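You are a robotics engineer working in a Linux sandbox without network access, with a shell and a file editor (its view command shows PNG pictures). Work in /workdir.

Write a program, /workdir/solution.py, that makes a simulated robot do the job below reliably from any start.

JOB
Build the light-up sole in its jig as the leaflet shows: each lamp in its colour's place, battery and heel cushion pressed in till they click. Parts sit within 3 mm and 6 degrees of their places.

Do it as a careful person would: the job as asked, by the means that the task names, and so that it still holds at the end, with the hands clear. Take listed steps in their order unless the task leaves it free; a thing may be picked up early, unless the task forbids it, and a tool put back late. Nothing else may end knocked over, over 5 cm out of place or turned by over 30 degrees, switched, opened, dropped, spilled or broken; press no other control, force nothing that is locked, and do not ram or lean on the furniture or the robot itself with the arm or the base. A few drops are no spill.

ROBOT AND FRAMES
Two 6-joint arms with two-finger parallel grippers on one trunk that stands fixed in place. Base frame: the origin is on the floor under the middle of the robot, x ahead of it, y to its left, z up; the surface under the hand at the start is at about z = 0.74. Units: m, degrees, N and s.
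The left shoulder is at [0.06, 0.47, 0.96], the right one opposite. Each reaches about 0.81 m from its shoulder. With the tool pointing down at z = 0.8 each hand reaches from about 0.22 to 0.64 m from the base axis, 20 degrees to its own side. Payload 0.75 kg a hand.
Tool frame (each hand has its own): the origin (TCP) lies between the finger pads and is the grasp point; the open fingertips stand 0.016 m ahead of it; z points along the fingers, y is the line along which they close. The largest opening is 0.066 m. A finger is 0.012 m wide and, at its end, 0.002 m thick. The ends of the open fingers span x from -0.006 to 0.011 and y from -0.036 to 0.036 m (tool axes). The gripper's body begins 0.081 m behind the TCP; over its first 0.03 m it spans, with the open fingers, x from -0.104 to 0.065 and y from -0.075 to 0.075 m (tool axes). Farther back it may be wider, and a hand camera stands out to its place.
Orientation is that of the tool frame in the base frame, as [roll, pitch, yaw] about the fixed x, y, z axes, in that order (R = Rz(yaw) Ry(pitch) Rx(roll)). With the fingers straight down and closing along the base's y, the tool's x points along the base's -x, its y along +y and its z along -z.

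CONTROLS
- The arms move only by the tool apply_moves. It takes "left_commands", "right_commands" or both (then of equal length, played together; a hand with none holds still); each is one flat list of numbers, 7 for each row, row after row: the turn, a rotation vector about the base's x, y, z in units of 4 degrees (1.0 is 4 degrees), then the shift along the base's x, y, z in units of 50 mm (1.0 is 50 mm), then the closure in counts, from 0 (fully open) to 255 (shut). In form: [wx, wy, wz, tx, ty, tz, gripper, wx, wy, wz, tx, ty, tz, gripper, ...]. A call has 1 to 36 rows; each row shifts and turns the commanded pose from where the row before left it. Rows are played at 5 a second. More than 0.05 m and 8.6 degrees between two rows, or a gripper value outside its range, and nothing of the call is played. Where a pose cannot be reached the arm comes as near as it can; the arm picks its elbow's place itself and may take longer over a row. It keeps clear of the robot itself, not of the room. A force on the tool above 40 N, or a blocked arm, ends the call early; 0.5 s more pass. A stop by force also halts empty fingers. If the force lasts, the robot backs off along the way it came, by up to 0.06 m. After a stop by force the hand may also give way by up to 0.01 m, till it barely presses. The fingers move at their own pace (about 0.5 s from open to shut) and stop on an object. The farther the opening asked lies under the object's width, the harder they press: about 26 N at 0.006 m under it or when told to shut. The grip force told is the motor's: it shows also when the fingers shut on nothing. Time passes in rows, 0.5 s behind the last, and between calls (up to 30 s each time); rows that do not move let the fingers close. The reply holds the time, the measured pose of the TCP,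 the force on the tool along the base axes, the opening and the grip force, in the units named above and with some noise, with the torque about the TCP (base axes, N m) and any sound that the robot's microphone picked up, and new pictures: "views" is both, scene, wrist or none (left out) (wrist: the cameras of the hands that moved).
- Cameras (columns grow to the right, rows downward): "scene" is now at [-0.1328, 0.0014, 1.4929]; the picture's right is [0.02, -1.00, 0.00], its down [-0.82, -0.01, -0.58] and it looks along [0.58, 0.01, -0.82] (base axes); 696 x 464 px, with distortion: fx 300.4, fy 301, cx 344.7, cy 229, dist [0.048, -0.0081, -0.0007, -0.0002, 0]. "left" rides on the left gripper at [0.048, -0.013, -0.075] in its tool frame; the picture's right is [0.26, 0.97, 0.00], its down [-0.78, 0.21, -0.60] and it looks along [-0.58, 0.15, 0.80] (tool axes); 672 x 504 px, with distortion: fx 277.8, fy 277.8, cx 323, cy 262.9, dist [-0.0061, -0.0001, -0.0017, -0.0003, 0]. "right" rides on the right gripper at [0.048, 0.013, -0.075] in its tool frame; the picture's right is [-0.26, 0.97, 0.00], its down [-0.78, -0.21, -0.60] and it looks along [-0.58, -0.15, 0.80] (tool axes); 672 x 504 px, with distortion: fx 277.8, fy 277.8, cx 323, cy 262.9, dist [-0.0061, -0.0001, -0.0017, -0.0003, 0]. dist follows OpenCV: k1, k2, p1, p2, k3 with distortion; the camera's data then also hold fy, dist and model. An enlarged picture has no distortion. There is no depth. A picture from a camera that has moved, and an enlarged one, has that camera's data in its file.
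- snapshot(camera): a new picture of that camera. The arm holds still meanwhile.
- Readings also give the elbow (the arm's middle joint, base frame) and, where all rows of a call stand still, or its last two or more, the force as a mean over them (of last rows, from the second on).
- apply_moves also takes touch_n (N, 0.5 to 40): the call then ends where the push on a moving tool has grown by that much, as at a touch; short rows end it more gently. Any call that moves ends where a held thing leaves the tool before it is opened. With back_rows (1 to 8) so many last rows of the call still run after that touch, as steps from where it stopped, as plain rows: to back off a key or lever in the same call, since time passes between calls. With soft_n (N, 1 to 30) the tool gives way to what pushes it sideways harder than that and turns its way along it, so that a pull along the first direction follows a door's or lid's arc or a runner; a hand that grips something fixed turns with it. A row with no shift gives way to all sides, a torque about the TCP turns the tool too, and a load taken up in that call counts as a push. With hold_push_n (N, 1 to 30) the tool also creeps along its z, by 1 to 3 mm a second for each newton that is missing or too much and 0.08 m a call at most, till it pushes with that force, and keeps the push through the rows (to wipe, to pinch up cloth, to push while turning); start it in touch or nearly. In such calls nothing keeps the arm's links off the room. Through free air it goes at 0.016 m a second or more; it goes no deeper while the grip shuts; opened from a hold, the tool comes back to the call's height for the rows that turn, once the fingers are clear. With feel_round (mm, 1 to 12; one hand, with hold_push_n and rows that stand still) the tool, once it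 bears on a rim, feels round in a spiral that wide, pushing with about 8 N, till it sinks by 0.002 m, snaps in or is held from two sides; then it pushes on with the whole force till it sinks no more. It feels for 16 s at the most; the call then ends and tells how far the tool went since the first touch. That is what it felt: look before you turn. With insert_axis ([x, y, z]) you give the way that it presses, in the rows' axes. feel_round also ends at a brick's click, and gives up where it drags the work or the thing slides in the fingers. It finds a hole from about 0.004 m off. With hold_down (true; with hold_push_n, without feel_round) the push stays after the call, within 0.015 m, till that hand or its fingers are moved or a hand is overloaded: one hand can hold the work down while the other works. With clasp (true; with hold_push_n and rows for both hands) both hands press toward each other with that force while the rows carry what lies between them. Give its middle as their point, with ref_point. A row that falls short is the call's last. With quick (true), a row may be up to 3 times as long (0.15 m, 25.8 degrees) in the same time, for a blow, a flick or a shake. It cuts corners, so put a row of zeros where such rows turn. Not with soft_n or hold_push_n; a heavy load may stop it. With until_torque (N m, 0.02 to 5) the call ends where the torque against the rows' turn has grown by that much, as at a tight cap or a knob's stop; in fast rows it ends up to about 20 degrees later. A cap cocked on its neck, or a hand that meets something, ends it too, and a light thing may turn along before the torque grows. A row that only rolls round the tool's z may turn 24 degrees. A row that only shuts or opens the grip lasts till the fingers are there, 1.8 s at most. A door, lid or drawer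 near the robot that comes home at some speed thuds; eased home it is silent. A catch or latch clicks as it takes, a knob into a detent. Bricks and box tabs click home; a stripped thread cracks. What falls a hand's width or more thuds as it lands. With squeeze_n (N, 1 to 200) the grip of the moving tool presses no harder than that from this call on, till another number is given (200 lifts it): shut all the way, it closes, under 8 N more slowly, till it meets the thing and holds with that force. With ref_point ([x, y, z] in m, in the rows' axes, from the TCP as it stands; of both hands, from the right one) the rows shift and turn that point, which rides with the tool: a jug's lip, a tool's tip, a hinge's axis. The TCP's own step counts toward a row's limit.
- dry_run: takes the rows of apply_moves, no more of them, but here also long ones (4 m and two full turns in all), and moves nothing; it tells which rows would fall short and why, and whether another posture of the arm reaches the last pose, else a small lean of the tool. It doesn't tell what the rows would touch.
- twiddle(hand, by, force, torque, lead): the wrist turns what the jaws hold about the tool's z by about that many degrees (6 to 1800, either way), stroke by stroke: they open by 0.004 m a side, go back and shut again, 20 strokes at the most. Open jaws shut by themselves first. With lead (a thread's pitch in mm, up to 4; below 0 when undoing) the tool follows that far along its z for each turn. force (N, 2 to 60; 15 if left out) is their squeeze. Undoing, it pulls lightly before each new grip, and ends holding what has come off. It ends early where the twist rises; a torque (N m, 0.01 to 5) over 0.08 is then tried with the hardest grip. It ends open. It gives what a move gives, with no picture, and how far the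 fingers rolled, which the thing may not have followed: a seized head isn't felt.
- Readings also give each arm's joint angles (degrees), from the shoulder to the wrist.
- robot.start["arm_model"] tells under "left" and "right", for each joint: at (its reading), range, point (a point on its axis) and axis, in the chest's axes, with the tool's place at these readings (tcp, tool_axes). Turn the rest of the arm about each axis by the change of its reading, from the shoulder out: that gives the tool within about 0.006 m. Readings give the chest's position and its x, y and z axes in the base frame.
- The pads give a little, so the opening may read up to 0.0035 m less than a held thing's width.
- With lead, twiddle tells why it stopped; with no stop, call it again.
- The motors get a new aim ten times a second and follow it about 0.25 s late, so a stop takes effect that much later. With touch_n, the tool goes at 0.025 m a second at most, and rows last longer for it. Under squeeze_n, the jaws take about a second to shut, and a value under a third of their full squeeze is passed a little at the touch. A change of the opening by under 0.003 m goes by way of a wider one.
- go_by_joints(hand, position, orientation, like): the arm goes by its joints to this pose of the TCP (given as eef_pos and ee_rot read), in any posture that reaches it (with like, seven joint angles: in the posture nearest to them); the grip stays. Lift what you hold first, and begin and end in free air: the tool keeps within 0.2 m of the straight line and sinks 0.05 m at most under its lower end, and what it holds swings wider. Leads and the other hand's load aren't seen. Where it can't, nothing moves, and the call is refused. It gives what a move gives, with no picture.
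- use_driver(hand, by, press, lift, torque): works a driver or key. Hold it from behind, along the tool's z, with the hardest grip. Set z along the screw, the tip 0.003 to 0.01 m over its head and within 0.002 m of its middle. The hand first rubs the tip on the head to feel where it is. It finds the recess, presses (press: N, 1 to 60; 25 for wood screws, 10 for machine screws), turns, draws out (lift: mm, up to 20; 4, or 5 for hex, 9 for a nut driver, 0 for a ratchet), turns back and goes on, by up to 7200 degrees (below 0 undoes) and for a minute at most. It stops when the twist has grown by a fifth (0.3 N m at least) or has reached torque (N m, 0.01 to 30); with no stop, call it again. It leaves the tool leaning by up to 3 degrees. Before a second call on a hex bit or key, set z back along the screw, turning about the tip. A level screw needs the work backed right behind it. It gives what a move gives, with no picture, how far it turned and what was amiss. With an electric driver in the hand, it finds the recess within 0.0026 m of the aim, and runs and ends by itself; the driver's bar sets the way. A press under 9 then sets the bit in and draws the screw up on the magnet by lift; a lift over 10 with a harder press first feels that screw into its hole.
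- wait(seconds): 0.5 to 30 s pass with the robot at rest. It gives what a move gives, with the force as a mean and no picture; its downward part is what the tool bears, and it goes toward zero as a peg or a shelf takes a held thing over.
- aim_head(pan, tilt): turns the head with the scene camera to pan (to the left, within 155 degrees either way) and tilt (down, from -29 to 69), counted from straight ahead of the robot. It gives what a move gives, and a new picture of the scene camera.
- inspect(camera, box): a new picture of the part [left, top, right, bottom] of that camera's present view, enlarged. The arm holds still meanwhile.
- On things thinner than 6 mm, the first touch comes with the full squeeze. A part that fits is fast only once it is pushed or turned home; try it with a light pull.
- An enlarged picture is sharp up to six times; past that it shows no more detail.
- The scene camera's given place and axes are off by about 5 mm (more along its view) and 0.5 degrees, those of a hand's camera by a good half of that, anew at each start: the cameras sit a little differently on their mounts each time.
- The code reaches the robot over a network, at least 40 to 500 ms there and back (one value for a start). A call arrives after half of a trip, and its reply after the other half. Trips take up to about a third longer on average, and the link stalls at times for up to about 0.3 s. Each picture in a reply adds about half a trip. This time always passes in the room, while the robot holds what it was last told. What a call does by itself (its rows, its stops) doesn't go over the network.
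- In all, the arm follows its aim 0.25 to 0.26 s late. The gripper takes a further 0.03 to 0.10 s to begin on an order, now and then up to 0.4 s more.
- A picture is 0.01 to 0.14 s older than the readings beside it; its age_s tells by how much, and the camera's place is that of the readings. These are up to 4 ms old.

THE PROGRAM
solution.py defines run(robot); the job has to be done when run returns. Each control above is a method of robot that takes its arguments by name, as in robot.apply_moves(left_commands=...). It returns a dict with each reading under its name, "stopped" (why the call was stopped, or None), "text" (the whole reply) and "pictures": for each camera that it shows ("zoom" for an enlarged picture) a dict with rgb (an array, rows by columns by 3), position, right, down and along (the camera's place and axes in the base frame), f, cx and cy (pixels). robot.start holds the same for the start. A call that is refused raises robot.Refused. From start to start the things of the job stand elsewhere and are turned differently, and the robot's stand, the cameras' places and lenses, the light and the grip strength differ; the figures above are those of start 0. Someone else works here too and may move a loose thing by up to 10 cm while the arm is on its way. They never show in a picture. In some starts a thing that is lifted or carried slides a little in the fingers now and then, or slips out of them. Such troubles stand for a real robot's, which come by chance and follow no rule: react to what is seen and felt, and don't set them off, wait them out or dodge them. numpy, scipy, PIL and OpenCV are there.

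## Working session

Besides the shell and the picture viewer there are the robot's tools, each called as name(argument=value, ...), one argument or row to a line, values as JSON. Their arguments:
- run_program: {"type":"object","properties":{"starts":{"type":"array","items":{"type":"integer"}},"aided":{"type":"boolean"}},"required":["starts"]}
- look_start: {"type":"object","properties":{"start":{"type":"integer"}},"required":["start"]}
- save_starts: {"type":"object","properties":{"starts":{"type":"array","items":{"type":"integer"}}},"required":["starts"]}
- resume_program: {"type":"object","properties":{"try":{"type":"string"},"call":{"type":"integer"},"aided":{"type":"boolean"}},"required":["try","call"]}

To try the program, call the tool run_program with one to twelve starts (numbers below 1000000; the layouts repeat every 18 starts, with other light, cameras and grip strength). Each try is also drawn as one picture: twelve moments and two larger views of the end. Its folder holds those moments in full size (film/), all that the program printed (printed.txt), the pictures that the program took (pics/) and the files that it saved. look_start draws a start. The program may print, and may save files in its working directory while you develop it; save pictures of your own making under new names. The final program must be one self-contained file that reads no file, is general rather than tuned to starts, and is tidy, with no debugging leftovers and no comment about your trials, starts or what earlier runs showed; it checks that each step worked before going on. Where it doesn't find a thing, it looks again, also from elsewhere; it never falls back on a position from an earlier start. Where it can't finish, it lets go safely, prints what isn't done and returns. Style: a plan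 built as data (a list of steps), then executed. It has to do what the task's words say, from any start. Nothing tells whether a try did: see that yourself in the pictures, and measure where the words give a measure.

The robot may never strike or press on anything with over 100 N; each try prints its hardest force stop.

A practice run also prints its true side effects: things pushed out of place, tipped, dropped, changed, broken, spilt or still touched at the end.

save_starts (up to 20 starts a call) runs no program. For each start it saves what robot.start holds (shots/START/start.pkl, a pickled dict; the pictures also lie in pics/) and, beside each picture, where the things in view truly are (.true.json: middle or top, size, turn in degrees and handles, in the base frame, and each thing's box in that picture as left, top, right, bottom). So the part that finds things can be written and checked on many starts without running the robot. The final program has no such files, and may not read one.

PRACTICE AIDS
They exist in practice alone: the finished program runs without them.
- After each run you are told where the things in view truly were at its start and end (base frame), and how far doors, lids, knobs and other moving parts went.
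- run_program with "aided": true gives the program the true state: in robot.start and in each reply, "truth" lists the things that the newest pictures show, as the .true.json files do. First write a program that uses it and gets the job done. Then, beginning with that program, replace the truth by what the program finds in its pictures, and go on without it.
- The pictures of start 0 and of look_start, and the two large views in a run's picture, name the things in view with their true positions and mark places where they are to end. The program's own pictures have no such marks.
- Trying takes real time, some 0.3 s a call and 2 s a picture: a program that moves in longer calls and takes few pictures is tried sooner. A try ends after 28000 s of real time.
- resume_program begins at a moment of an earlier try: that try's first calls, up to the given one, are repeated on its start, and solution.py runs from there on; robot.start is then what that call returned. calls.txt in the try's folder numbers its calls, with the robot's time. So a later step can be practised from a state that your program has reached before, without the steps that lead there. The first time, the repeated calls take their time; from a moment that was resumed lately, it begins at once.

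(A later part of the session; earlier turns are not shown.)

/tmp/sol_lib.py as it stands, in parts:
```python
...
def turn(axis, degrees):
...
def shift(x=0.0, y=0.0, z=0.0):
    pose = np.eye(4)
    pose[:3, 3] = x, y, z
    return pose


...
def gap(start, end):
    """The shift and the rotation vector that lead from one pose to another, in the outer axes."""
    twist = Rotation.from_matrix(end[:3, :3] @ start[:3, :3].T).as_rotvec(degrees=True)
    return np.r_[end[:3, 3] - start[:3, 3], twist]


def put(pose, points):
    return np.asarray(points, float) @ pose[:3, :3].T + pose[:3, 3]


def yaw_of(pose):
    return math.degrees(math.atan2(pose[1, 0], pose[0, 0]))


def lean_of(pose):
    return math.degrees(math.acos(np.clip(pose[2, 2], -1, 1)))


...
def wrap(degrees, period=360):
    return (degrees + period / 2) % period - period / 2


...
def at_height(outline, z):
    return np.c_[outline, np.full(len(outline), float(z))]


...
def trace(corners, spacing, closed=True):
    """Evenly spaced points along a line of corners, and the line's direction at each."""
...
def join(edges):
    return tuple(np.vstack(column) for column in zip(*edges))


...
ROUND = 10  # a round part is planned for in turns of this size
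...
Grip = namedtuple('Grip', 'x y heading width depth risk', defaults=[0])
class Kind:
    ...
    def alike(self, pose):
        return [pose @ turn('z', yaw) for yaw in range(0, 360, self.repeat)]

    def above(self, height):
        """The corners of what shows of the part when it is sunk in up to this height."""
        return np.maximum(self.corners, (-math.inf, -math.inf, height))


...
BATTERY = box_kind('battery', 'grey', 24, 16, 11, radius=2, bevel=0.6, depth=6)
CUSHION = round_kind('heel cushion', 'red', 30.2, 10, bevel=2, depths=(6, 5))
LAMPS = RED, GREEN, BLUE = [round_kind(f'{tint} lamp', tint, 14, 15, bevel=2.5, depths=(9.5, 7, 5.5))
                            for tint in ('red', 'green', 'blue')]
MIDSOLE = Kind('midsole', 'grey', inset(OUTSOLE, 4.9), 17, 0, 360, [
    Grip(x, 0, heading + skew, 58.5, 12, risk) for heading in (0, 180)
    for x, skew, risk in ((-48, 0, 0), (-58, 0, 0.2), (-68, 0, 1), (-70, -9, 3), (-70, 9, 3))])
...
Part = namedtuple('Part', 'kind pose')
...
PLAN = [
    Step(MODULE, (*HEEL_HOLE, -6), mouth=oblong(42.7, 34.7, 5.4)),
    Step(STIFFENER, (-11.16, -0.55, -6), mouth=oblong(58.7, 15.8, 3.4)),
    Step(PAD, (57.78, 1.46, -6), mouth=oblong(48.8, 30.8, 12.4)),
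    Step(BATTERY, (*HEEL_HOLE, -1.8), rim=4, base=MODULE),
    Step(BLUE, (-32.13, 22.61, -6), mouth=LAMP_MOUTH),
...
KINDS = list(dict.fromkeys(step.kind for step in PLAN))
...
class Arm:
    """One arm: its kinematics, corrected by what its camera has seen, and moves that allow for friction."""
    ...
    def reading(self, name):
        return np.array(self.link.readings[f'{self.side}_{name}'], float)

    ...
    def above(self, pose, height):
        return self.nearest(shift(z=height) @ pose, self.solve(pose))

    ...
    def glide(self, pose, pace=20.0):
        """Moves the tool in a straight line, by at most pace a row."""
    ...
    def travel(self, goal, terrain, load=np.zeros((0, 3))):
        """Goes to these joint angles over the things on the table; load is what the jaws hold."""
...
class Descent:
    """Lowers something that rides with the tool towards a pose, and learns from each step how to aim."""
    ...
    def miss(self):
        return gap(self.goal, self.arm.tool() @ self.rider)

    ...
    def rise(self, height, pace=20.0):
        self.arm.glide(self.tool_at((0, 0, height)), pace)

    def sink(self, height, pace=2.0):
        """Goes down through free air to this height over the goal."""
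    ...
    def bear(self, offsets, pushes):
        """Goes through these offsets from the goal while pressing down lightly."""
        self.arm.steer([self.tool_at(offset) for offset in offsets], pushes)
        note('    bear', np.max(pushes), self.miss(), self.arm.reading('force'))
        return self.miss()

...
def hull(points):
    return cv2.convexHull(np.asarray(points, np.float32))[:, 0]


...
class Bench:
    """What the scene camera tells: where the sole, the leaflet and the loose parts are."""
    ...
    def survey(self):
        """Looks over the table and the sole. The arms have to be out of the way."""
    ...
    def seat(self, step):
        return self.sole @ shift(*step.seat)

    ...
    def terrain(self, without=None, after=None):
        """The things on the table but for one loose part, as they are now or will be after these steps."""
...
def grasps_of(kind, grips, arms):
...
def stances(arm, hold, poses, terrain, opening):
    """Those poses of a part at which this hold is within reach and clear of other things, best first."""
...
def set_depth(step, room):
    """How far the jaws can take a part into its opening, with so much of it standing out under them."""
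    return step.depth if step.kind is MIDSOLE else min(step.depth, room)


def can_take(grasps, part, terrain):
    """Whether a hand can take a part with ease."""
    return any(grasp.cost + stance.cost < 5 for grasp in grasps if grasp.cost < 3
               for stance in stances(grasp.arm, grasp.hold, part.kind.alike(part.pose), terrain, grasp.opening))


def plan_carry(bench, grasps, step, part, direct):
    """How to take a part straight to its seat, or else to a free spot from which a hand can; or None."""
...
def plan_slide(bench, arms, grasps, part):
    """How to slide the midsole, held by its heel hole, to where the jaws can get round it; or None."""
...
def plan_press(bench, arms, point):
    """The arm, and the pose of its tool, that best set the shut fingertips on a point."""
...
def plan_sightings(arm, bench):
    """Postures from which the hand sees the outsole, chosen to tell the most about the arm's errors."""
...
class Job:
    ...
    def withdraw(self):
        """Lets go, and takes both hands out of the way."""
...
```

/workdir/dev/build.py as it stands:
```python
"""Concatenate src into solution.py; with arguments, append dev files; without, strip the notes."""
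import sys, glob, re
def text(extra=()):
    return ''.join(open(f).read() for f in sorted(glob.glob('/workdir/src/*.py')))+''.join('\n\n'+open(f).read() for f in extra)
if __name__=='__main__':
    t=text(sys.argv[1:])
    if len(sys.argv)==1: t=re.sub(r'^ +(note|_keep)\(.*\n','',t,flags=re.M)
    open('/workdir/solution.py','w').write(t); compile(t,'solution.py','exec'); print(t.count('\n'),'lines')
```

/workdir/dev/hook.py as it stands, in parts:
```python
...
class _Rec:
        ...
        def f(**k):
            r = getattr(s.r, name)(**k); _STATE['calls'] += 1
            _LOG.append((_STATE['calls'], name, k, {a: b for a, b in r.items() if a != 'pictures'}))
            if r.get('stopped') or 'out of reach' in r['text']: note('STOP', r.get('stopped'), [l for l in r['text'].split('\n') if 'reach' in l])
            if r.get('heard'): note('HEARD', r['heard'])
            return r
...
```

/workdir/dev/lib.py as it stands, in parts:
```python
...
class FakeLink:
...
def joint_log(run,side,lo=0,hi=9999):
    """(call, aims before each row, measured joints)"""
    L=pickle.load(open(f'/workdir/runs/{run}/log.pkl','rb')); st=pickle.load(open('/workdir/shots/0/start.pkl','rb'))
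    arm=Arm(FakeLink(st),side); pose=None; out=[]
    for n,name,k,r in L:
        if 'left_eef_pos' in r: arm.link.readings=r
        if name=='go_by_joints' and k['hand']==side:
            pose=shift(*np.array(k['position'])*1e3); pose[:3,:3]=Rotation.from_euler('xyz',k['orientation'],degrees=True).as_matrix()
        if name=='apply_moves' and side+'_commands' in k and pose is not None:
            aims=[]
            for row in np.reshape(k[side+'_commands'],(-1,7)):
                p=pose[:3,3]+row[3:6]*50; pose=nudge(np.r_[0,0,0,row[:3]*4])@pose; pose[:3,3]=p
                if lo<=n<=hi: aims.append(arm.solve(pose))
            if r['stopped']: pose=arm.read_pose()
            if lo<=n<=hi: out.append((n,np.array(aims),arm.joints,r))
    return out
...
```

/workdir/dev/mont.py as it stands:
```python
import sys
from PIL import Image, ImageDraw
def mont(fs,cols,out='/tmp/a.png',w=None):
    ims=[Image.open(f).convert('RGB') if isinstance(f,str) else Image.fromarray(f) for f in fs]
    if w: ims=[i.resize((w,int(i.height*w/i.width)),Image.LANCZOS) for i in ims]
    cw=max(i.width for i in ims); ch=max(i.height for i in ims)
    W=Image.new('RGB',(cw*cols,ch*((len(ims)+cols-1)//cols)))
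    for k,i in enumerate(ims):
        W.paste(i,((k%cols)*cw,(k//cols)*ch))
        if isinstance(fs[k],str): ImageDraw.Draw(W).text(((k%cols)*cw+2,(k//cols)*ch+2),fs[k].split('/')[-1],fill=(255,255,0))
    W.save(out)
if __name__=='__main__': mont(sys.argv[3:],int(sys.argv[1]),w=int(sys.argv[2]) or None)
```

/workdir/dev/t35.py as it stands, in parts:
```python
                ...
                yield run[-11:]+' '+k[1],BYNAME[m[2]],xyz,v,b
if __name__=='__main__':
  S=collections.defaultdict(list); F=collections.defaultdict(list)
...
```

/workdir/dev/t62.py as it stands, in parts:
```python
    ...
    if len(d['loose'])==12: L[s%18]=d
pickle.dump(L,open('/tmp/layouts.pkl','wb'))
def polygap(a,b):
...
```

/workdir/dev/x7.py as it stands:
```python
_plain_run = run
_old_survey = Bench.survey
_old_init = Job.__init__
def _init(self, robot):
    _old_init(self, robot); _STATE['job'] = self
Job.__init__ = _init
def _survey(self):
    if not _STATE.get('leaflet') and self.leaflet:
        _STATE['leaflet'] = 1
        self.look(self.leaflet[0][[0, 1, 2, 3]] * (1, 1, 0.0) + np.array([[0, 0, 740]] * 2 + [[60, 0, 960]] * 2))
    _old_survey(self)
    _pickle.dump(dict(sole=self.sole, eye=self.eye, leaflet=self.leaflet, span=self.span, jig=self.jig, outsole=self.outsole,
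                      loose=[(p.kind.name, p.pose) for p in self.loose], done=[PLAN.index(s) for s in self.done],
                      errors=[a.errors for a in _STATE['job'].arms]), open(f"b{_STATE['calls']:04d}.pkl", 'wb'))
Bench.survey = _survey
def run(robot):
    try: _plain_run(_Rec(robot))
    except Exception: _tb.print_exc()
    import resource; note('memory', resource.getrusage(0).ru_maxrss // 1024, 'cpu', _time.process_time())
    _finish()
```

View /tmp/a.png

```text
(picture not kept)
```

```bash
cd /workdir/dev; diff -r ../src /tmp/src_v7 && echo same; cat > t63.py <<'E'
"""Planner on random layouts: each part's place is taken from some known layout (relative to the sole) and jittered."""
from lib import *
L=pickle.load(open('/tmp/layouts.pkl','rb')); S=np.array([[60,470],[60,-470]])
st=pickle.load(open('/workdir/shots/0/start.pkl','rb')); ARMS=[Arm(FakeLink(st),s) for s in ('left','right')]
GR={k:grasps_of(k,k.grips,ARMS) for k in KINDS}
def polygap(a,b):
    pa,_=trace(a,3.0); h=hull(b[:,:2]); return min(-cv2.pointPolygonTest(h,tuple(map(float,p[:2])),True) for p in pa)
def layout(seed):
    rng=np.random.default_rng(seed); d=L[rng.integers(18)]; e=L[rng.integers(18)]
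    mv=shift(rng.normal(0,6),e['sole'][1,3]-d['sole'][1,3]+rng.normal(0,25))
    if d['sole'][0,3]>590: mv[1,3]=rng.normal(0,15); mv[0,3]=-abs(mv[0,3])
    b=Bench.__new__(Bench); b.sole=b.home=mv@d['sole']; b.jig=[put(mv,j) for j in d['jig']]; b.outsole=put(mv,d['outsole'])
    b.leaflet=[put(mv,l) for l in d['leaflet']]; b.span=np.array(d['span'])+mv[1,3]; b.done=[]; b.loose=[]
    for step in sorted(PLAN,key=lambda s:-s.kind.radius):
        k=step.kind
        while True:
            o=L[rng.integers(18)]; c=[p for n,p in o['loose'] if n==k.name or k in LAMPS and 'lamp' in n]; p=c[rng.integers(len(c))]
            pose=shift(*(p[:2,3]-o['sole'][:2,3]+b.sole[:2,3]+rng.normal(0,25,2)),740)@turn('z',rng.uniform(0,360)*(k.repeat!=ROUND))
            poly=put(pose,at_height(k.outline,0))
            if norm(pose[:2,3]-S,axis=1).min()>726 or poly[:,0].min()<235 or poly[:,1].min()<b.span[0] or poly[:,1].max()>b.span[1]: continue
            if min(polygap(poly,j) for j in b.jig[:2])<5 or min(polygap(poly,j) for j in b.leaflet)<20: continue
            if all(polygap(poly,put(q.pose,at_height(q.kind.outline,0)))>20 for q in b.loose): break
        b.loose.append(Part(k,pose))
    for a in ARMS: a.errors=rng.normal(0,1,15)*np.r_[.4,.3,.4,1,1,1.5,5,6,2,np.zeros(6)]
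    return b
def moved(b,part,pose): b.loose=[p for p in b.loose if p is not part]+([Part(part.kind,pose)] if pose is not None else [])
def simulate(b):
    log=[]
    if min(len(plan_sightings(a,b)) for a in ARMS)<5: log.append(('few sightings',99))
    for _ in range(4):
        for part in b.loose:
            last = max(index for index, step in enumerate(PLAN) if step.kind is part.kind)
            if last and not can_take(GR[part.kind], part, b.terrain(without=part, after=PLAN[:last])):
                carry = plan_carry(b, GR[part.kind], PLAN[last], part, direct=False)
                if carry: log.append(('gather '+part.kind.name,carry.cost,carry.grasp.grip.risk)); moved(b,part,carry.end); break
        else: break
    for step in PLAN:
        k=step.kind
        for n in range(8):
            plans=[]
            for part in [p for p in b.loose if p.kind is k]:
                carry=plan_carry(b,GR[k],step,part,True) or (k is MIDSOLE and plan_slide(b,ARMS,GR[k],part))
                if carry: plans.append((carry,part))
            if not plans: return log,('FAIL no plan',k.name,[(p.pose[:2,3],round(yaw_of(p.pose))) for p in b.loose if p.kind is k])
            carry,part=min(plans,key=lambda p:p[0].cost); log.append((k.name+('' if carry.to_seat else ' relay'),carry.cost,carry.grasp.grip.risk))
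            moved(b,part,None if carry.to_seat else carry.end)
            if carry.to_seat: break
        else: return log,('FAIL loops',k.name)
        b.done.append(step)
        try: plan_press(b,ARMS,put(b.seat(step),(0,0,k.height)))
        except Setback: log.append(('NO PRESS '+k.name,99,0))
    return log,None
if __name__=='__main__':
    for seed in range(int(sys.argv[1]),int(sys.argv[2])):
        t=time.time(); b=layout(seed); log,fail=simulate(b)
        print(seed,b.sole[:2,3].round(),len(log),round(time.time()-t),[(l[0],round(float(l[1]),1),l[-1]) for l in log if l[1]>10 or l[-1]>5],fail or '',flush=True)
E
export OMP_NUM_THREADS=1 OPENBLAS_NUM_THREADS=1; (timeout 560 python3 t63.py 0 100 > /tmp/mc0.txt 2>&1 &) ; timeout 560 python3 t63.py 100 200 > /tmp/mc1.txt 2>&1; cat /tmp/mc0.txt /tmp/mc1.txt | wc -l; cat /tmp/mc0.txt /tmp/mc1.txt | grep -v "\[\] $" | cut -c1-230
```

```text
same
186
4 [552. 180.] 14 3 [('few sightings', 99.0, 99)] 
6 [563.  60.] 15 12 [('green lamp', 10.4, 3)] 
8 [ 549. -101.] 14 4 [('flasher module', 10.4, False)] 
9 [557. 195.] 14 3 [('few sightings', 99.0, 99)] 
11 [557. 152.] 14 4 [('few sightings', 99.0, 99)] 
13 [529. 261.] 14 3 [('few sightings', 99.0, 99)] 
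14 [543.  -9.] 14 5 [('forefoot pad relay', 5.7, 6)] 
17 [556. 223.] 14 2 [('few sightings', 99.0, 99)] 
18 [541.  51.] 12 12 [] ('FAIL no plan', 'midsole', [(array([ 747.9 , -280.32]), -128)])
19 [557.  44.] 15 7 [('green lamp', 10.2, 3)] 
23 [600.  -9.] 9 6 [('stiffener relay', 28.7, False), ('stiffener relay', 28.0, False), ('stiffener relay', 28.0, False), ('stiffener relay', 28.0, False), ('stiffener relay', 28.0, False), ('stiffener relay', 28.0, False), ('stif
26 [527.  59.] 12 8 [] ('FAIL no plan', 'midsole', [(array([ 717.4 , -306.08]), -132)])
27 [597.   9.] 16 14 [('green lamp', 10.2, 3)] 
28 [554. 231.] 14 2 [('few sightings', 99.0, 99)] 
31 [564. 153.] 16 7 [('few sightings', 99.0, 99)] 
35 [554. 165.] 15 4 [('few sightings', 99.0, 99), ('red lamp relay', 8.2, 6)] 
49 [593.   3.] 10 8 [('stiffener relay', 28.2, False), ('stiffener relay', 28.0, False), ('stiffener relay', 28.0, False), ('stiffener relay', 28.0, False), ('stiffener relay', 28.0, False), ('stiffener relay', 28.0, False), ('sti
50 [560.  47.] 14 7 [('green lamp', 10.3, 3)] 
51 [549. 140.] 17 9 [('few sightings', 99.0, 99)] 
52 [545. -32.] 12 4 [] ('FAIL no plan', 'midsole', [(array([ 746.53, -340.15]), 143)])
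56 [554. 168.] 11 2 [('few sightings', 99.0, 99)] ('FAIL no plan', 'midsole', [(array([679.41, -96.45]), -142)])
65 [556.  57.] 14 8 [('green lamp', 10.6, 3)] 
68 [558.  48.] 15 11 [('green lamp', 10.6, 3)] 
69 [600.  11.] 11 13 [('forefoot pad relay', 7.1, 6)] ('FAIL no plan', 'midsole', [(array([ 748.92, -359.48]), 157)])
70 [547. 159.] 15 5 [('few sightings', 99.0, 99)] 
72 [543. 251.] 14 2 [('few sightings', 99.0, 99)] 
74 [556. 157.] 15 5 [('few sightings', 99.0, 99)] 
76 [561.  55.] 13 9 [('green lamp', 12.2, 3)] 
79 [545. 148.] 15 5 [('few sightings', 99.0, 99)] 
82 [563. 159.] 15 5 [('few sightings', 99.0, 99)] 
84 [551.  65.] 15 8 [('green lamp', 10.2, 3)] 
90 [550. 134.] 10 3 [] ('FAIL no plan', 'midsole', [(array([ 708.94, -197.38]), -108)])
93 [539. 161.] 15 4 [('few sightings', 99.0, 99)] 
94 [599.  28.] 16 14 [('green lamp', 14.1, 6)] 
100 [555. 256.] 13 2 [('few sightings', 99.0, 99)] 
101 [535. 153.] 15 7 [('few sightings', 99.0, 99)] 
102 [569. 146.] 16 7 [('few sightings', 99.0, 99)] 
104 [560. 221.] 15 4 [('few sightings', 99.0, 99)] 
106 [564. 144.] 16 7 [('few sightings', 99.0, 99)] 
108 [601.   8.] 9 7 [('stiffener relay', 28.2, False), ('stiffener relay', 28.0, False), ('stiffener relay', 28.0, False), ('stiffener relay', 28.0, False), ('stiffener relay', 28.0, False), ('stiffener relay', 28.0, False), ('sti
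109 [569. 124.] 14 4 [('gather green lamp', 7.9, 6)] 
110 [551. 169.] 16 6 [('few sightings', 99.0, 99)] 
117 [554. 203.] 11 3 [('few sightings', 99.0, 99)] ('FAIL no plan', 'midsole', [(array([ 720.08, -170.36]), -159)])
118 [558. 141.] 17 7 [('few sightings', 99.0, 99)] 
120 [552. 238.] 14 2 [('few sightings', 99.0, 99)] 
123 [600.  29.] 15 9 [('green lamp', 10.5, 3)] 
125 [536. 232.] 13 1 [('few sightings', 99.0, 99)] 
134 [563. 142.] 17 7 [('few sightings', 99.0, 99)] 
137 [548. 221.] 14 2 [('few sightings', 99.0, 99)] 
141 [566. 123.] 16 6 [('gather green lamp', 8.1, 6)] 
142 [588.  39.] 14 8 [('green lamp', 13.9, 6)] 
153 [559. 154.] 17 7 [('few sightings', 99.0, 99), ('midsole relay', 13.3, 0)] 
157 [596.  54.] 15 23 [('green lamp relay', 28.3, 0), ('green lamp relay', 28.0, 0), ('green lamp relay', 28.0, 0), ('green lamp relay', 28.0, 0), ('green lamp relay', 28.0, 0), ('green lamp relay', 28.0, 0), ('green lamp relay', 
163 [555.  53.] 14 6 [('green lamp', 10.2, 3)] 
164 [555. -13.] 12 9 [] ('FAIL no plan', 'midsole', [(array([ 762.43, -367.43]), -168)])
169 [546.  70.] 14 10 [('green lamp', 10.4, 0)] 
182 [570. 162.] 14 3 [('few sightings', 99.0, 99)] 
183 [545. 157.] 15 3 [('few sightings', 99.0, 99), ('gather blue lamp', 10.4, 6)] 
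184 [559.  27.] 11 8 [] ('FAIL no plan', 'midsole', [(array([ 718.01, -260.11]), 141)])
186 [600.  42.] 15 11 [('green lamp', 19.3, 6)] 
187 [562.  -7.] 14 6 [('gather midsole', 12.5, 3)] 
```

```bash
cd /workdir/dev; cat > t64.py <<'E'
from t63 import *
def bench_at(x,y):
    d=L[0]; mv=shift(x-d['sole'][0,3],y-d['sole'][1,3])
    b=Bench.__new__(Bench); b.sole=b.home=mv@d['sole']; b.jig=[put(mv,j) for j in d['jig']]; b.outsole=put(mv,d['outsole'])
    b.leaflet=[put(mv@shift(25),l) for l in d['leaflet']]; b.done=[]; b.loose=[]; return b
def seat_cost(b,step):
    kind=step.kind; terrain=b.terrain(); best=(99,None)
    for g in GR[kind]:
        if g.risk==math.inf or g.cost+g.risk>best[0]: continue
        for short in (0,1,2.5):
            depth = set_depth(step, kind.height - g.grip.depth - 1) - short
            seats = kind.alike(b.seat(step) @ shift(z=step.depth - depth))[:1 if kind is BATTERY else None]
            found = depth > 2.9 and stances(g.arm, g.hold, seats, terrain, g.grip.width + 5)
            if found:
                c=g.cost+g.risk+found[0].cost+1.2*short
                if c<best[0]: best=(c,g)
                break
    return best
if __name__=='__main__':
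    E=np.array([e for d in L.values() for e in d['errors']])
    for back in (0,6):
        for a in ARMS: a.errors=np.zeros(15); a.errors[6:8]=-back*np.array([.77,.64*a.sign])
        for x,ys in ((565,(-180,-90,-30,10,40,60,140,250)),(592,(-70,-20,20,40,130)),(602,(-70,-20,20,30,40,130)),(612,(-70,-20,20,30,40,130))):
            for y in ys:
                b=bench_at(x,y); row=[]
                for step in PLAN: row.append(seat_cost(b,step)[0]); b.done.append(step)
                b.done=[]
                print(back,x,y,' '.join(f'{c:4.0f}' for c in row),[len(plan_sightings(a,b)) for a in ARMS],flush=True)
E
export OMP_NUM_THREADS=1 OPENBLAS_NUM_THREADS=1; time python3 t64.py; python3 - <<'E'
import sys; sys.path.insert(0,'/workdir/dev')
from lib import *
L=pickle.load(open('/tmp/layouts.pkl','rb')); S=np.array([[60,470],[60,-470]])
for s in sorted(L):
    d=L[s]; dd=lambda p:norm(p[:2]-S,axis=1).min()
    m=[p for n,p in d['loose'] if n=='midsole'][0]
    print(s,d['sole'][:2,3].round(),'seats',round(max(dd(put(d['sole'],st.seat)) for st in PLAN)),'parts',sorted(round(dd(p[:3,3])) for n,p in d['loose'])[-3:],'midsole',round(dd(m[:3,3])),'heel',round(dd(put(m,(-71,0,0)))),'toe',round(dd(put(m,(100,0,0)))))
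import json
print([t for t in json.load(open('/workdir/shots/0/pics/000_scene.true.json'))['things'] if t['name']=='midsole'])
E
```

```text
0 565 -180    1    1    1    1    1    1    1    1    1    1    0    1 [4, 6]
0 565 -90    2    1    1    2    2    1    1    1    1    1    2    1 [6, 6]
0 565 -30    1    4    1    1    6    1    1    1    1    1    2    1 [6, 6]
0 565 10    1    4    1    1    3    3    3    1    1    1    0    1 [6, 6]
0 565 40    1    1    2    1    2    1    8    1    1    1    0    1 [6, 6]
0 565 60    1    1    3    1    1    1   10    1    1    1    0    1 [6, 6]
0 565 140    1    1    1    1    1    1    2    1    1    1    0    1 [6, 4]
0 565 250    1    1    1    1    1    1    1    1    1    1    0    1 [6, 3]
0 592 -70   99    3    1   99    3    1    1    1    1    1   99    1 [6, 6]
0 592 -20    1   99    1    1   14    5    3    1    1    1    5    1 [6, 6]
0 592 20    1    5    2    1    5    6   10    1    1    1    2    1 [6, 6]
0 592 40    1    4    3    1    3    3   14    1    1    2    1    1 [6, 6]
0 592 130    1    1    1    1    1    1    3    1    1    1    0    1 [6, 4]
0 602 -70   99    4    1   99    6    1    1    1    1    1   99    1 [6, 6]
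0 602 -20    2   99    1    2   15    6    4    1    1    1    6    1 [6, 6]
0 602 20    1    7    2    1    6    8   12    1    1    1    4    1 [6, 6]
0 602 30    1    4    3    1    5    6   14    1    1    2    3    1 [6, 6]
0 602 40    1    4    3    1    3    4   16    1    1    2    2    1 [6, 6]
0 602 130    1    1    1    1    1    1    5    1    1    1    0    1 [6, 4]
0 612 -70   99    4    1   99   10    2    2    1    1    1   99    2 [6, 6]
0 612 -20    2   99    1    2   20   10    5    2    1    1   99    1 [6, 6]
0 612 20    1   99    3    1   10   12   14    1    1    2    5    1 [6, 6]
0 612 30    1    7    3    1    6    8   17    1    1    2    5    1 [6, 6]
0 612 40    1    4    4    1    5    6   99    1    1    2    4    1 [6, 6]
0 612 130    1    2    1    1    1    1    6    1    1    1    0    1 [6, 4]
6 565 -180    1    1    1    1    1    1    1    1    1    1    0    1 [4, 6]
6 565 -90    2    1    1    2    2    1    1    1    1    1    3    1 [6, 6]
6 565 -30    1    4    1    1    9    2    1    1    1    1    3    1 [6, 6]
6 565 10    1    4    1    1    3    3    3    1    1    1    1    1 [6, 6]
6 565 40    1    2    2    1    2    2   10    1    1    1    0    1 [6, 6]
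6 565 60    1    1    3    1    1    1   13    1    1    1    0    1 [6, 6]
6 565 140    1    1    1    1    1    1    2    1    1    1    0    1 [6, 4]
6 565 250    1    1    1    1    1    1    1    1    1    1    0    1 [6, 2]
6 592 -70   99    4    1   99    5    1    1    1    1    1   99    1 [6, 6]
6 592 -20    2   99    1    2   15    6    4    1    1    1    5    1 [6, 6]
6 592 20    1    7    2    1    5    6   12    1    1    1    3    1 [6, 6]
6 592 40    1    4    3    1    3    3   16    1    1    2    2    1 [6, 6]
6 592 130    1    1    1    1    1    1    4    1    1    1    0    1 [6, 4]
6 602 -70   99    4    1   99    7    2    2    1    1    1   99    2 [6, 6]
6 602 -20    2   99    1    2   18    9    5    2    1    1   11    1 [6, 6]
6 602 20    1   99    3    1    8   10   14    1    1    2    5    1 [6, 6]
6 602 30    1    6    3    1    6    7   16    1    1    2    4    1 [6, 6]
6 602 40    1    4    4    1    5    6   99    1    1    2    4    1 [6, 6]
6 602 130    1    1    1    1    1    1    5    1    1    1    0    1 [6, 4]
6 612 -70   99    5    1   99   11    2    2    1    1    1   99    2 [5, 6]
6 612 -20    4   99    1    3   99   11    7    2    1    1   99    1 [6, 6]
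6 612 20    1   99    3    1   11   99   16    1    1    2    5    1 [6, 6]
6 612 30    1   17    4    1   10   11   99    1    1    2    5    1 [6, 6]
6 612 40    1    6    5    1    6    8   99    1    1    2    5    1 [6, 6]
6 612 130    1    3    2    1    1    1    8    1    1    1    0    1 [6, 4]
0 [602.  26.] seats 729 parts [605, 608, 643] midsole 580 heel 612 toe 548
1 [549.  30.] seats 686 parts [620, 643, 712] midsole 401 heel 386 toe 441
2 [549. 122.] seats 659 parts [553, 565, 570] midsole 553 heel 487 toe 647
3 [555.  21.] seats 696 parts [557, 635, 677] midsole 557 heel 603 toe 502
4 [551. -10.] seats 685 parts [587, 592, 667] midsole 489 heel 507 toe 481
5 [547. -67.] seats 674 parts [594, 657, 665] midsole 657 heel 727 toe 559
6 [552. 137.] seats 653 parts [662, 697, 720] midsole 697 heel 639 toe 782
7 [556.  34.] seats 692 parts [585, 674, 696] midsole 495 heel 565 toe 397
8 [553.  30.] seats 689 parts [618, 662, 698] midsole 662 heel 658 toe 682
9 [562. 124.] seats 668 parts [627, 691, 699] midsole 627 heel 601 toe 674
10 [551. -79.] seats 674 parts [602, 605, 634] midsole 567 heel 500 toe 663
11 [553. -31.] seats 697 parts [624, 677, 707] midsole 624 heel 640 toe 615
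12 [557. -20.] seats 693 parts [588, 605, 663] midsole 486 heel 503 toe 480
13 [553. 124.] seats 661 parts [611, 684, 699] midsole 549 heel 617 toe 453
14 [563.  30.] seats 697 parts [709, 718, 719] midsole 718 heel 655 toe 810
15 [545. 237.] seats 593 parts [659, 683, 684] midsole 684 heel 613 toe 784
16 [547. 138.] seats 648 parts [627, 653, 696] midsole 474 heel 535 toe 394
17 [543. 132.] seats 649 parts [646, 679, 689] midsole 561 heel 631 toe 463
[{'name': 'midsole', 'centre': [0.61, -0.269, 0.748], 'size': [0.204, 0.076, 0.017], 'yaw': -93.0, 'tilt': 0, 'foot_top_z': [0.74, 0.757], 'box': [400, 165, 462, 186]}]
real	0m32.953s
user	0m32.043s
sys	0m0.109s
```

```bash
cd /workdir/dev; ls ../runs/044_start131/b*.pkl | head -5; grep -n "PLAN" ../runs/044_start131/notes.txt | cut -c1-200 | sed -n '1,2p;11,20p'; cat > y5.py <<'E'
def body(job):
    b=job.bench
    for local,way,push,pace in (((0,0),(-60,0,0),1.5,4),((60,0),(-60,-30,0),1.5,8),((0,0),(40,40,0),3,8),((30,0),(-60,0,0),-2,8)):
        b.survey()
        part=[p for p in b.loose if p.kind is MIDSOLE][0]
        point=put(part.pose,(*local,17))
        arm,tool=plan_press(b,job.arms,point)
        arm.closure=255
        arm.travel(arm.above(tool,32),b.terrain())
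        descent = Descent(arm, inv(tool) @ shift(*point), shift(*point))
        descent.rise(16)
        for height in (11, 9, 7): descent.sink(height)
        m0=descent.bear([(0, 0, z) for z in (5, 3.5, 2, 1, 0)], 0)
        way=np.array(way,float); n=int(norm(way)/pace)
        m1=descent.bear(way*np.linspace(0,1,n+1)[:,None],push); f=arm.reading('force')
        job.withdraw(); b.survey()
        new=[p for p in b.loose if p.kind is MIDSOLE][0]
        print(arm.side,round(180-lean_of(tool)),point,local,way,push,'tool',m0[:3],m1[:3],'force',f,'point moved',put(new.pose,(*local,17))-point,'turn',round(yaw_of(new.pose)-yaw_of(part.pose),1))
E
ls ../runs/044_start131/b*.pkl | tr '\n' ' ' | sed 's/[^ ]*\/b//g'
```

```text
../runs/044_start131/b0011.pkl
../runs/044_start131/b0048.pkl
../runs/044_start131/b0051.pkl
../runs/044_start131/b0076.pkl
../runs/044_start131/b0101.pkl
26:[51] PLAN flasher module left False 6.31 34 tilt 25.0 5.5 47 [267.64 179.7  740.  ] [ 40.04  32.21 111.93  29.32  51.01  49.67] [46.99 52.4  69.42 -3.21 86.23  0.53]
40:[76] PLAN flasher module right True 4.03 42 tilt 46.0 5.5 55 [345.76 158.4  740.  ] [  68.51   61.32   59.68  -46.31   25.04 -117.36] [  52.66   68.48   40.74  -46.11   53.07 -101.88]
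250:[336] PLAN green lamp right True 1.26 14 tilt 18.0 9.5 27 [ 427.73 -102.88  740.  ] [  45.92   40.64   90.23  -12.31   36.23 -142.57] [  35.42   60.92   45.17   -9.79   62.1  -139.99]
284:[366] PLAN red lamp right True 0.9 14 tilt 25.0 9.5 27 [ 439.76 -256.02  740.  ] [ 35.68  30.95 113.5  -44.61  27.48 -92.62] [  47.29   61.55   45.79  -19.69   59.76 -122.9 ]
323:[400] PLAN green lamp right True 0.87 14 tilt 25.0 9.5 27 [ 438.64 -456.38  740.  ] [ 12.54  27.18 121.87 -49.21  31.51 -71.64] [  46.45   58.51   51.95  -23.95   64.32 -102.38]
370:[441] PLAN blue lamp right True 0.88 14 tilt 25.0 9.5 27 [ 425.31 -210.89  740.  ] [ 42.15  32.97 109.1  -41.41  31.89 -90.37] [  41.05   46.76   75.78  -23.1    43.5  -121.94]
410:[471] PLAN midsole right True 4.79 58.5 tilt 43.0 12 66.0 [ 713.17 -398.59  740.  ] [   6.85   66.83   46.24  -18.36   28.56 -152.12] [30.17 67.4  40.57 47.22 58.37 99.75]
439:[508] PLAN heel cushion right True 0.85 30.2 tilt 32.0 6 43.2 [410.84  85.68 740.  ] [ 52.82  58.11  59.36  18.39  35.03 151.91] [ 39.1   61.8   44.38  17.41  46.85 151.34]
0011.pkl 0048.pkl 0051.pkl 0076.pkl 0101.pkl 0104.pkl 0133.pkl 0159.pkl 0162.pkl 0182.pkl 0207.pkl 0210.pkl 0233.pkl 0262.pkl 0276.pkl 0279.pkl 0304.pkl 0307.pkl 0333.pkl 0336.pkl 0363.pkl 0366.pkl 0397.pkl 0400.pkl 0438.pkl 0441.pkl 0468.pkl 0471.pkl 0505.pkl 0508.pkl 0555.pkl 0575.pkl 
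```

```bash
cd /workdir/dev; python3 mk_mid.py 044_start131 51 y5.py
```

```text
(no output)
```

resume_program(
  try="044_start131",
  call=51,
)

```text
start 131: the program ran to its end; ended at 202 s after 47 calls; force stops 0; side effects: none; picture: runs/046_start131/film.png
truly, at the start (base frame, m): flasher module middle [0.276, 0.178, 0.745], turned 35.0 degrees; sole stiffener middle [0.522, 0.111, 0.747], turned -163.0 degrees; forefoot pad middle [0.714, 0.31, 0.747], turned -133.0 degrees; lamp capsule middle [0.459, 0.02, 0.747], turned 109.0 degrees; lamp capsule middle [0.444, -0.459, 0.747], turned -169.0 degrees; lamp capsule middle [0.431, -0.214, 0.747], turned 15.0 degrees; lamp capsule middle [0.548, -0.257, 0.747], turned 15.0 degrees; lamp capsule middle [0.446, -0.259, 0.747], turned -118.0 degrees; lamp capsule middle [0.435, -0.106, 0.747], turned 20.0 degrees; midsole middle [0.719, -0.402, 0.748], turned 175.0 degrees; flasher battery middle [0.411, 0.247, 0.745], turned -122.0 degrees; heel cushion middle [0.418, 0.083, 0.745], turned -23.0 degrees; outsole middle [0.555, -0.07, 0.755], turned -90.0 degrees
truly, at the end (base frame, m): flasher module middle [0.276, 0.178, 0.745], turned 35.0 degrees; sole stiffener middle [0.522, 0.111, 0.747], turned -163.0 degrees; forefoot pad middle [0.714, 0.31, 0.747], turned -133.0 degrees; lamp capsule middle [0.459, 0.02, 0.747], turned 109.0 degrees; lamp capsule middle [0.444, -0.459, 0.747], turned -169.0 degrees; lamp capsule middle [0.431, -0.214, 0.747], turned 15.0 degrees; lamp capsule middle [0.548, -0.257, 0.747], turned 15.0 degrees; lamp capsule middle [0.446, -0.259, 0.747], turned -118.0 degrees; lamp capsule middle [0.435, -0.106, 0.747], turned 20.0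 degrees; midsole middle [0.694, -0.408, 0.748], turned 176.0 degrees; flasher battery middle [0.411, 0.247, 0.745], turned -122.0 degrees; heel cushion middle [0.418, 0.083, 0.745], turned -23.0 degrees; outsole middle [0.555, -0.07, 0.755], turned -90.0 degrees; leaflet middle [0.818, -0.012, 0.873], turned -91.0 degrees
right 25 [ 713.17 -398.59  757.  ] (0, 0) [-60.   0.   0.] 1.5 tool [-0.47 -0.6  -0.05] [-55.38  -1.65  -1.03] force [18.9  0.6  4.2] point moved [-6.53  0.01  0.  ] turn -0.1
right 10 [ 646.91 -392.93  757.  ] (60, 0) [-60. -30.   0.] 1.5 tool [ 0.82 -0.2   0.79] [-57.16 -28.28  -2.51] force [16.6  1.8  5.1] point moved [-18.34  -7.7    0.  ] turn 2.0
Traceback (most recent call last):
  File "solution.py", line 1723, in run
    try: _plain_run(_Rec(robot))
         ~~~~~~~~~~^^^^^^^^^^^^^
  File "solution.py", line 1761, in _plain_run
    body(job)
    ~~~~^^^^^
  File "solution.py", line 1743, in body
    m1=descent.bear(way*np.linspace(0,1,n+1)[:,None],push); f=arm.reading('force')
  File "solution.py", line 575, in bear
    self.arm.steer([self.tool_at(offset) for offset in offsets], pushes)
    ~~~~~~~~~~~~~~^^^^^^^^^^^^^^^^^^^^^^^^^^^^^^^^^^^^^^^^^^^^^^^^^^^^^^
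  File "solution.py", line 483, in steer
    raise Setback(f'the {self.side} arm cannot reach that far')
<run_path>.Setback: the right arm cannot reach that far
```

```bash
cd /workdir/dev; cat > t65.py <<'E'
from t63 import *
import t63
def mid_layout(seed):
    b=layout(seed); b.loose=[p for p in b.loose if p.kind in (MIDSOLE,CUSHION)]; b.done=PLAN[:10]
    return b,[a.errors.copy() for a in ARMS]
if __name__=='__main__':
    out=[]
    for seed in range(1000,2200):
        b,e=mid_layout(seed); p=b.loose[0]; t=b.terrain(without=p)
        ok=any(stances(g.arm,g.hold,[p.pose],t,g.opening) for g in GR[MIDSOLE])
        if not ok:
            s=plan_slide(b,ARMS,GR[MIDSOLE],p); r=p.pose[:2,3]-S[1]
            out.append((seed,bool(s))); print(seed,'slide' if s else 'NONE ',round(norm(r)),round(wrap(yaw_of(p.pose)+180-np.degrees(np.arctan2(r[1],r[0])))),p.pose[:2,3].round(),'leaflet gap',round(polygap(put(p.pose,at_height(MIDSOLE.outline,0)),b.leaflet[0])),flush=True)
    pickle.dump(out,open('/tmp/hard.pkl','wb'))
E
export OMP_NUM_THREADS=1 OPENBLAS_NUM_THREADS=1; time timeout 570 python3 t65.py > /tmp/hard.txt; grep -c slide /tmp/hard.txt; grep -c NONE /tmp/hard.txt; grep NONE /tmp/hard.txt | sort -k4 -n | cut -c1-70; python3 - <<'E'
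import sys; sys.path.insert(0,'/workdir/dev')
from lib import *
o=MIDSOLE.outline
for x in (-80,-70,-60,-50,-40,-30,-25,-20,-15,-10,-5,0,10,40,70,80,90):
    up=o[o[:,1]>0]; lo=o[o[:,1]<0]; f=lambda a:np.interp(x,*a[np.argsort(a[:,0])].T); g=lambda a:np.degrees(np.arctan((np.interp(x+2,*a[np.argsort(a[:,0])].T)-np.interp(x-2,*a[np.argsort(a[:,0])].T))/4))
    print(x,round(f(up),1),round(f(lo),1),round(f(up)-f(lo),1),round(g(up)),round(g(lo)))
E
```

```text
122
42
1920 NONE  722 -75 [ 728. -195.] leaflet gap 86
1137 NONE  709 -67 [ 715. -199.] leaflet gap 87
1580 NONE  700 -54 [ 711. -214.] leaflet gap 51
1991 NONE  704 -54 [ 734. -266.] leaflet gap 111
1967 NONE  694 -53 [ 661. -124.] leaflet gap 101
1981 NONE  709 -51 [ 701. -167.] leaflet gap 23
1078 NONE  703 -50 [ 678. -135.] leaflet gap 102
1939 NONE  710 -46 [ 749. -302.] leaflet gap 81
2042 NONE  692 -45 [ 721. -266.] leaflet gap 140
1357 NONE  701 -44 [ 740. -299.] leaflet gap 110
1691 NONE  696 -41 [ 682. -157.] leaflet gap 113
1811 NONE  692 -41 [ 749. -412.] leaflet gap 64
1837 NONE  708 -41 [ 703. -173.] leaflet gap 195
2198 NONE  702 -39 [ 721. -232.] leaflet gap 53
1026 NONE  726 -37 [ 767. -304.] leaflet gap 200
1097 NONE  708 -37 [ 742. -282.] leaflet gap 53
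2019 NONE  676 -35 [ 700. -250.] leaflet gap 152
1622 NONE  687 -31 [ 717. -268.] leaflet gap 123
1598 NONE  682 -28 [ 679. -184.] leaflet gap 125
1299 NONE  718 -27 [ 727. -205.] leaflet gap 68
2116 NONE  704 -25 [ 747. -316.] leaflet gap 89
1019 NONE  711 -8 [ 758. -333.] leaflet gap 120
2020 NONE  706 -4 [ 751. -323.] leaflet gap 99
2035 NONE  693 -4 [ 717. -252.] leaflet gap 85
1714 NONE  698 -2 [ 750. -367.] leaflet gap 203
1844 NONE  697 3 [ 715. -230.] leaflet gap 54
1857 NONE  703 3 [ 762. -433.] leaflet gap 146
1997 NONE  716 5 [ 764. -335.] leaflet gap 97
1358 NONE  694 10 [ 736. -313.] leaflet gap 34
1211 NONE  719 22 [ 738. -231.] leaflet gap 58
1557 NONE  693 25 [ 710. -230.] leaflet gap 51
1074 NONE  681 26 [ 685. -199.] leaflet gap 72
1118 NONE  683 31 [ 655. -135.] leaflet gap 32
1329 NONE  685 31 [ 731. -336.] leaflet gap 36
2066 NONE  710 32 [ 742. -272.] leaflet gap 50
1176 NONE  712 39 [ 755. -315.] leaflet gap 131
2014 NONE  714 39 [ 730. -222.] leaflet gap 103
1335 NONE  724 44 [ 768. -319.] leaflet gap 30
1952 NONE  720 47 [ 702. -144.] leaflet gap 60
1504 NONE  710 57 [ 770. -491.] leaflet gap 110
2127 NONE  699 58 [ 723. -249.] leaflet gap 39
2074 NONE  724 73 [ 778. -376.] leaflet gap 33
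-80 27.1 -26.8 53.8 12 -14
-70 28.5 -28.4 56.9 5 -6
-60 29.1 -29.2 58.3 1 -3
-50 29.1 -29.7 58.8 -1 -2
-40 28.8 -30.1 58.9 -2 -3
-30 28.6 -30.8 59.5 -1 -6
-25 28.6 -31.4 60.0 0 -7
-20 28.7 -32.0 60.7 2 -8
-15 29.0 -32.7 61.7 4 -8
-10 29.4 -33.4 62.9 7 -9
-5 30.1 -34.2 64.4 9 -9
0 31.0 -35.0 66.1 11 -9
10 33.2 -36.5 69.7 13 -8
40 38.0 -37.9 76.0 4 4
70 35.2 -31.3 66.5 -16 21
80 31.6 -26.7 58.3 -24 29
90 25.8 -19.8 45.6 -37 42
real	0m59.415s
user	0m58.454s
sys	0m0.171s
```

```bash
cd /workdir/dev; cat > t66.py <<'E'
from t65 import *
hard=[s for s,ok in pickle.load(open('/tmp/hard.pkl','rb')) if not ok]
sets={'waist12':[Grip(x,y,h+s,w,12,20) for h in (0,180) for x,y,s,w in ((-36,-.8,-3,59.2),(-22,-1.5,-3,60.4))],
      'waist6':[Grip(x,y,h+s,w,d,20) for h in (0,180) for d in (12,6) for x,y,s,w in ((-36,-.8,-3,59.2),(-22,-1.5,-3,60.4))],
      'skew':[Grip(x,y,h+s+k,w,d,20) for h in (0,180) for k in (-7,0,7) for d in (12,6) for x,y,s,w in ((-36,-.8,-3,59.2),(-22,-1.5,-3,60.4))],
      'w15':[Grip(x,y,h+s,w,d,20) for h in (0,180) for d in (12,6) for x,y,s,w in ((-36,-.8,-3,59.2),(-15,-1.8,-2,61.7))]}
G={k:grasps_of(MIDSOLE,v,ARMS) for k,v in sets.items()}; n=Counter()
for seed in hard:
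    b,e=mid_layout(seed); p=b.loose[0]; t=b.terrain(without=p); r=p.pose[:2,3]-S[1]
    ok={k:any(stances(g.arm,g.hold,[p.pose],t,g.opening) for g in G[k]) for k in G}; n.update(k for k in ok if ok[k])
    if not ok['waist6']: print(seed,round(norm(r)),round(wrap(yaw_of(p.pose)+180-np.degrees(np.arctan2(r[1],r[0])))),[k for k in ok if ok[k]])
print(len(hard),n)
E
export OMP_NUM_THREADS=1; python3 t66.py
```

```text
1026 726 -37 []
1078 703 -50 []
1097 708 -37 []
1137 709 -67 []
1176 712 39 []
1299 718 -27 []
1335 724 44 []
1357 701 -44 []
1504 710 57 []
1580 700 -54 []
1691 696 -41 []
1811 692 -41 []
1837 708 -41 []
1920 722 -75 []
1939 710 -46 []
1952 720 47 []
1967 694 -53 []
1981 709 -51 []
1991 704 -54 []
2014 714 39 []
2019 676 -35 ['skew', 'w15']
2042 692 -45 []
2074 724 73 []
2116 704 -25 ['skew', 'w15']
2127 699 58 []
2198 702 -39 []
42 Counter({'skew': 18, 'w15': 18, 'waist6': 16, 'waist12': 14})
```

```bash
cd /workdir/dev; cat > y6.py <<'E'
def predict(pose,spot,way,c):
    n=int(norm(way)/2); step=np.array(way)/n
    for _ in range(n):
        at,lever=put(pose,(*spot,0)),pose[:2,:2]@(np.array(spot)-(5,0))
        a=math.degrees((lever[0]*step[1]-lever[1]*step[0])/(c*c+lever@lever))
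        pose=shift(*at[:2]+step)@turn('z',a)@shift(*-at[:2])@pose
    return pose
def body(job):
    b=job.bench
    for spot,normal,gap_,ang,length in _TRIALS:
        b.survey()
        part=[p for p in b.loose if p.kind is MIDSOLE][0]
        out=put(turn('z',normal),(1,0,0)); point=put(part.pose,np.r_[spot,11]+gap_*out)
        u=put(turn('z',yaw_of(part.pose)+ang),(1,0,0))
        terr=b.terrain; keep=b.loose; b.loose=[p for p in keep if p is not part] if gap_==0 else keep
        try: arm,tool=plan_press(b,job.arms,point)
        except Setback as e: print('skip',spot,e); continue
        b.loose=keep
        arm.closure=255
        arm.travel(arm.above(tool,32),b.terrain())
        descent = Descent(arm, inv(tool) @ shift(*point), shift(*point))
        descent.rise(16)
        for height in (11, 9, 7): descent.sink(height)
        m0=descent.bear([(0, 0, z) for z in (5, 3.5, 2, 1, 0)], 0)
        arm.glide(shift(*u*length)@arm.tool(),pace=8); m1=descent.miss(); f=arm.reading('force')
        job.withdraw(); b.survey()
        new=[p for p in b.loose if p.kind is MIDSOLE][0]
        g=gap(part.pose,new.pose)[[0,1,5]]; moved=put(new.pose,(*spot,0))-put(part.pose,(*spot,0))
        print(arm.side,'tilt',round(180-lean_of(tool)),'head',round(yaw_of(tool@turn('x',180))),'yaw',round(yaw_of(part.pose)),spot,'tool',m0[:3],m1[:3],'F',f,'spot moved',moved[:2],'\n   true',g,*[gap(part.pose,predict(part.pose,spot,moved[:2],c))[[0,1,5]] for c in (45,60,80)])
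_TRIALS=[((60,37),100,14,-100,80),((70,-31),-70,14,100,130),((70,35),75,20,-100,90),((-20,29),90,14,-90,70),((-71,0),0,0,-60,100),((-71,0),0,0,-100,80)]
E
python3 mk_mid.py 044_start131 471 y6.py
```

```text
(no output)
```

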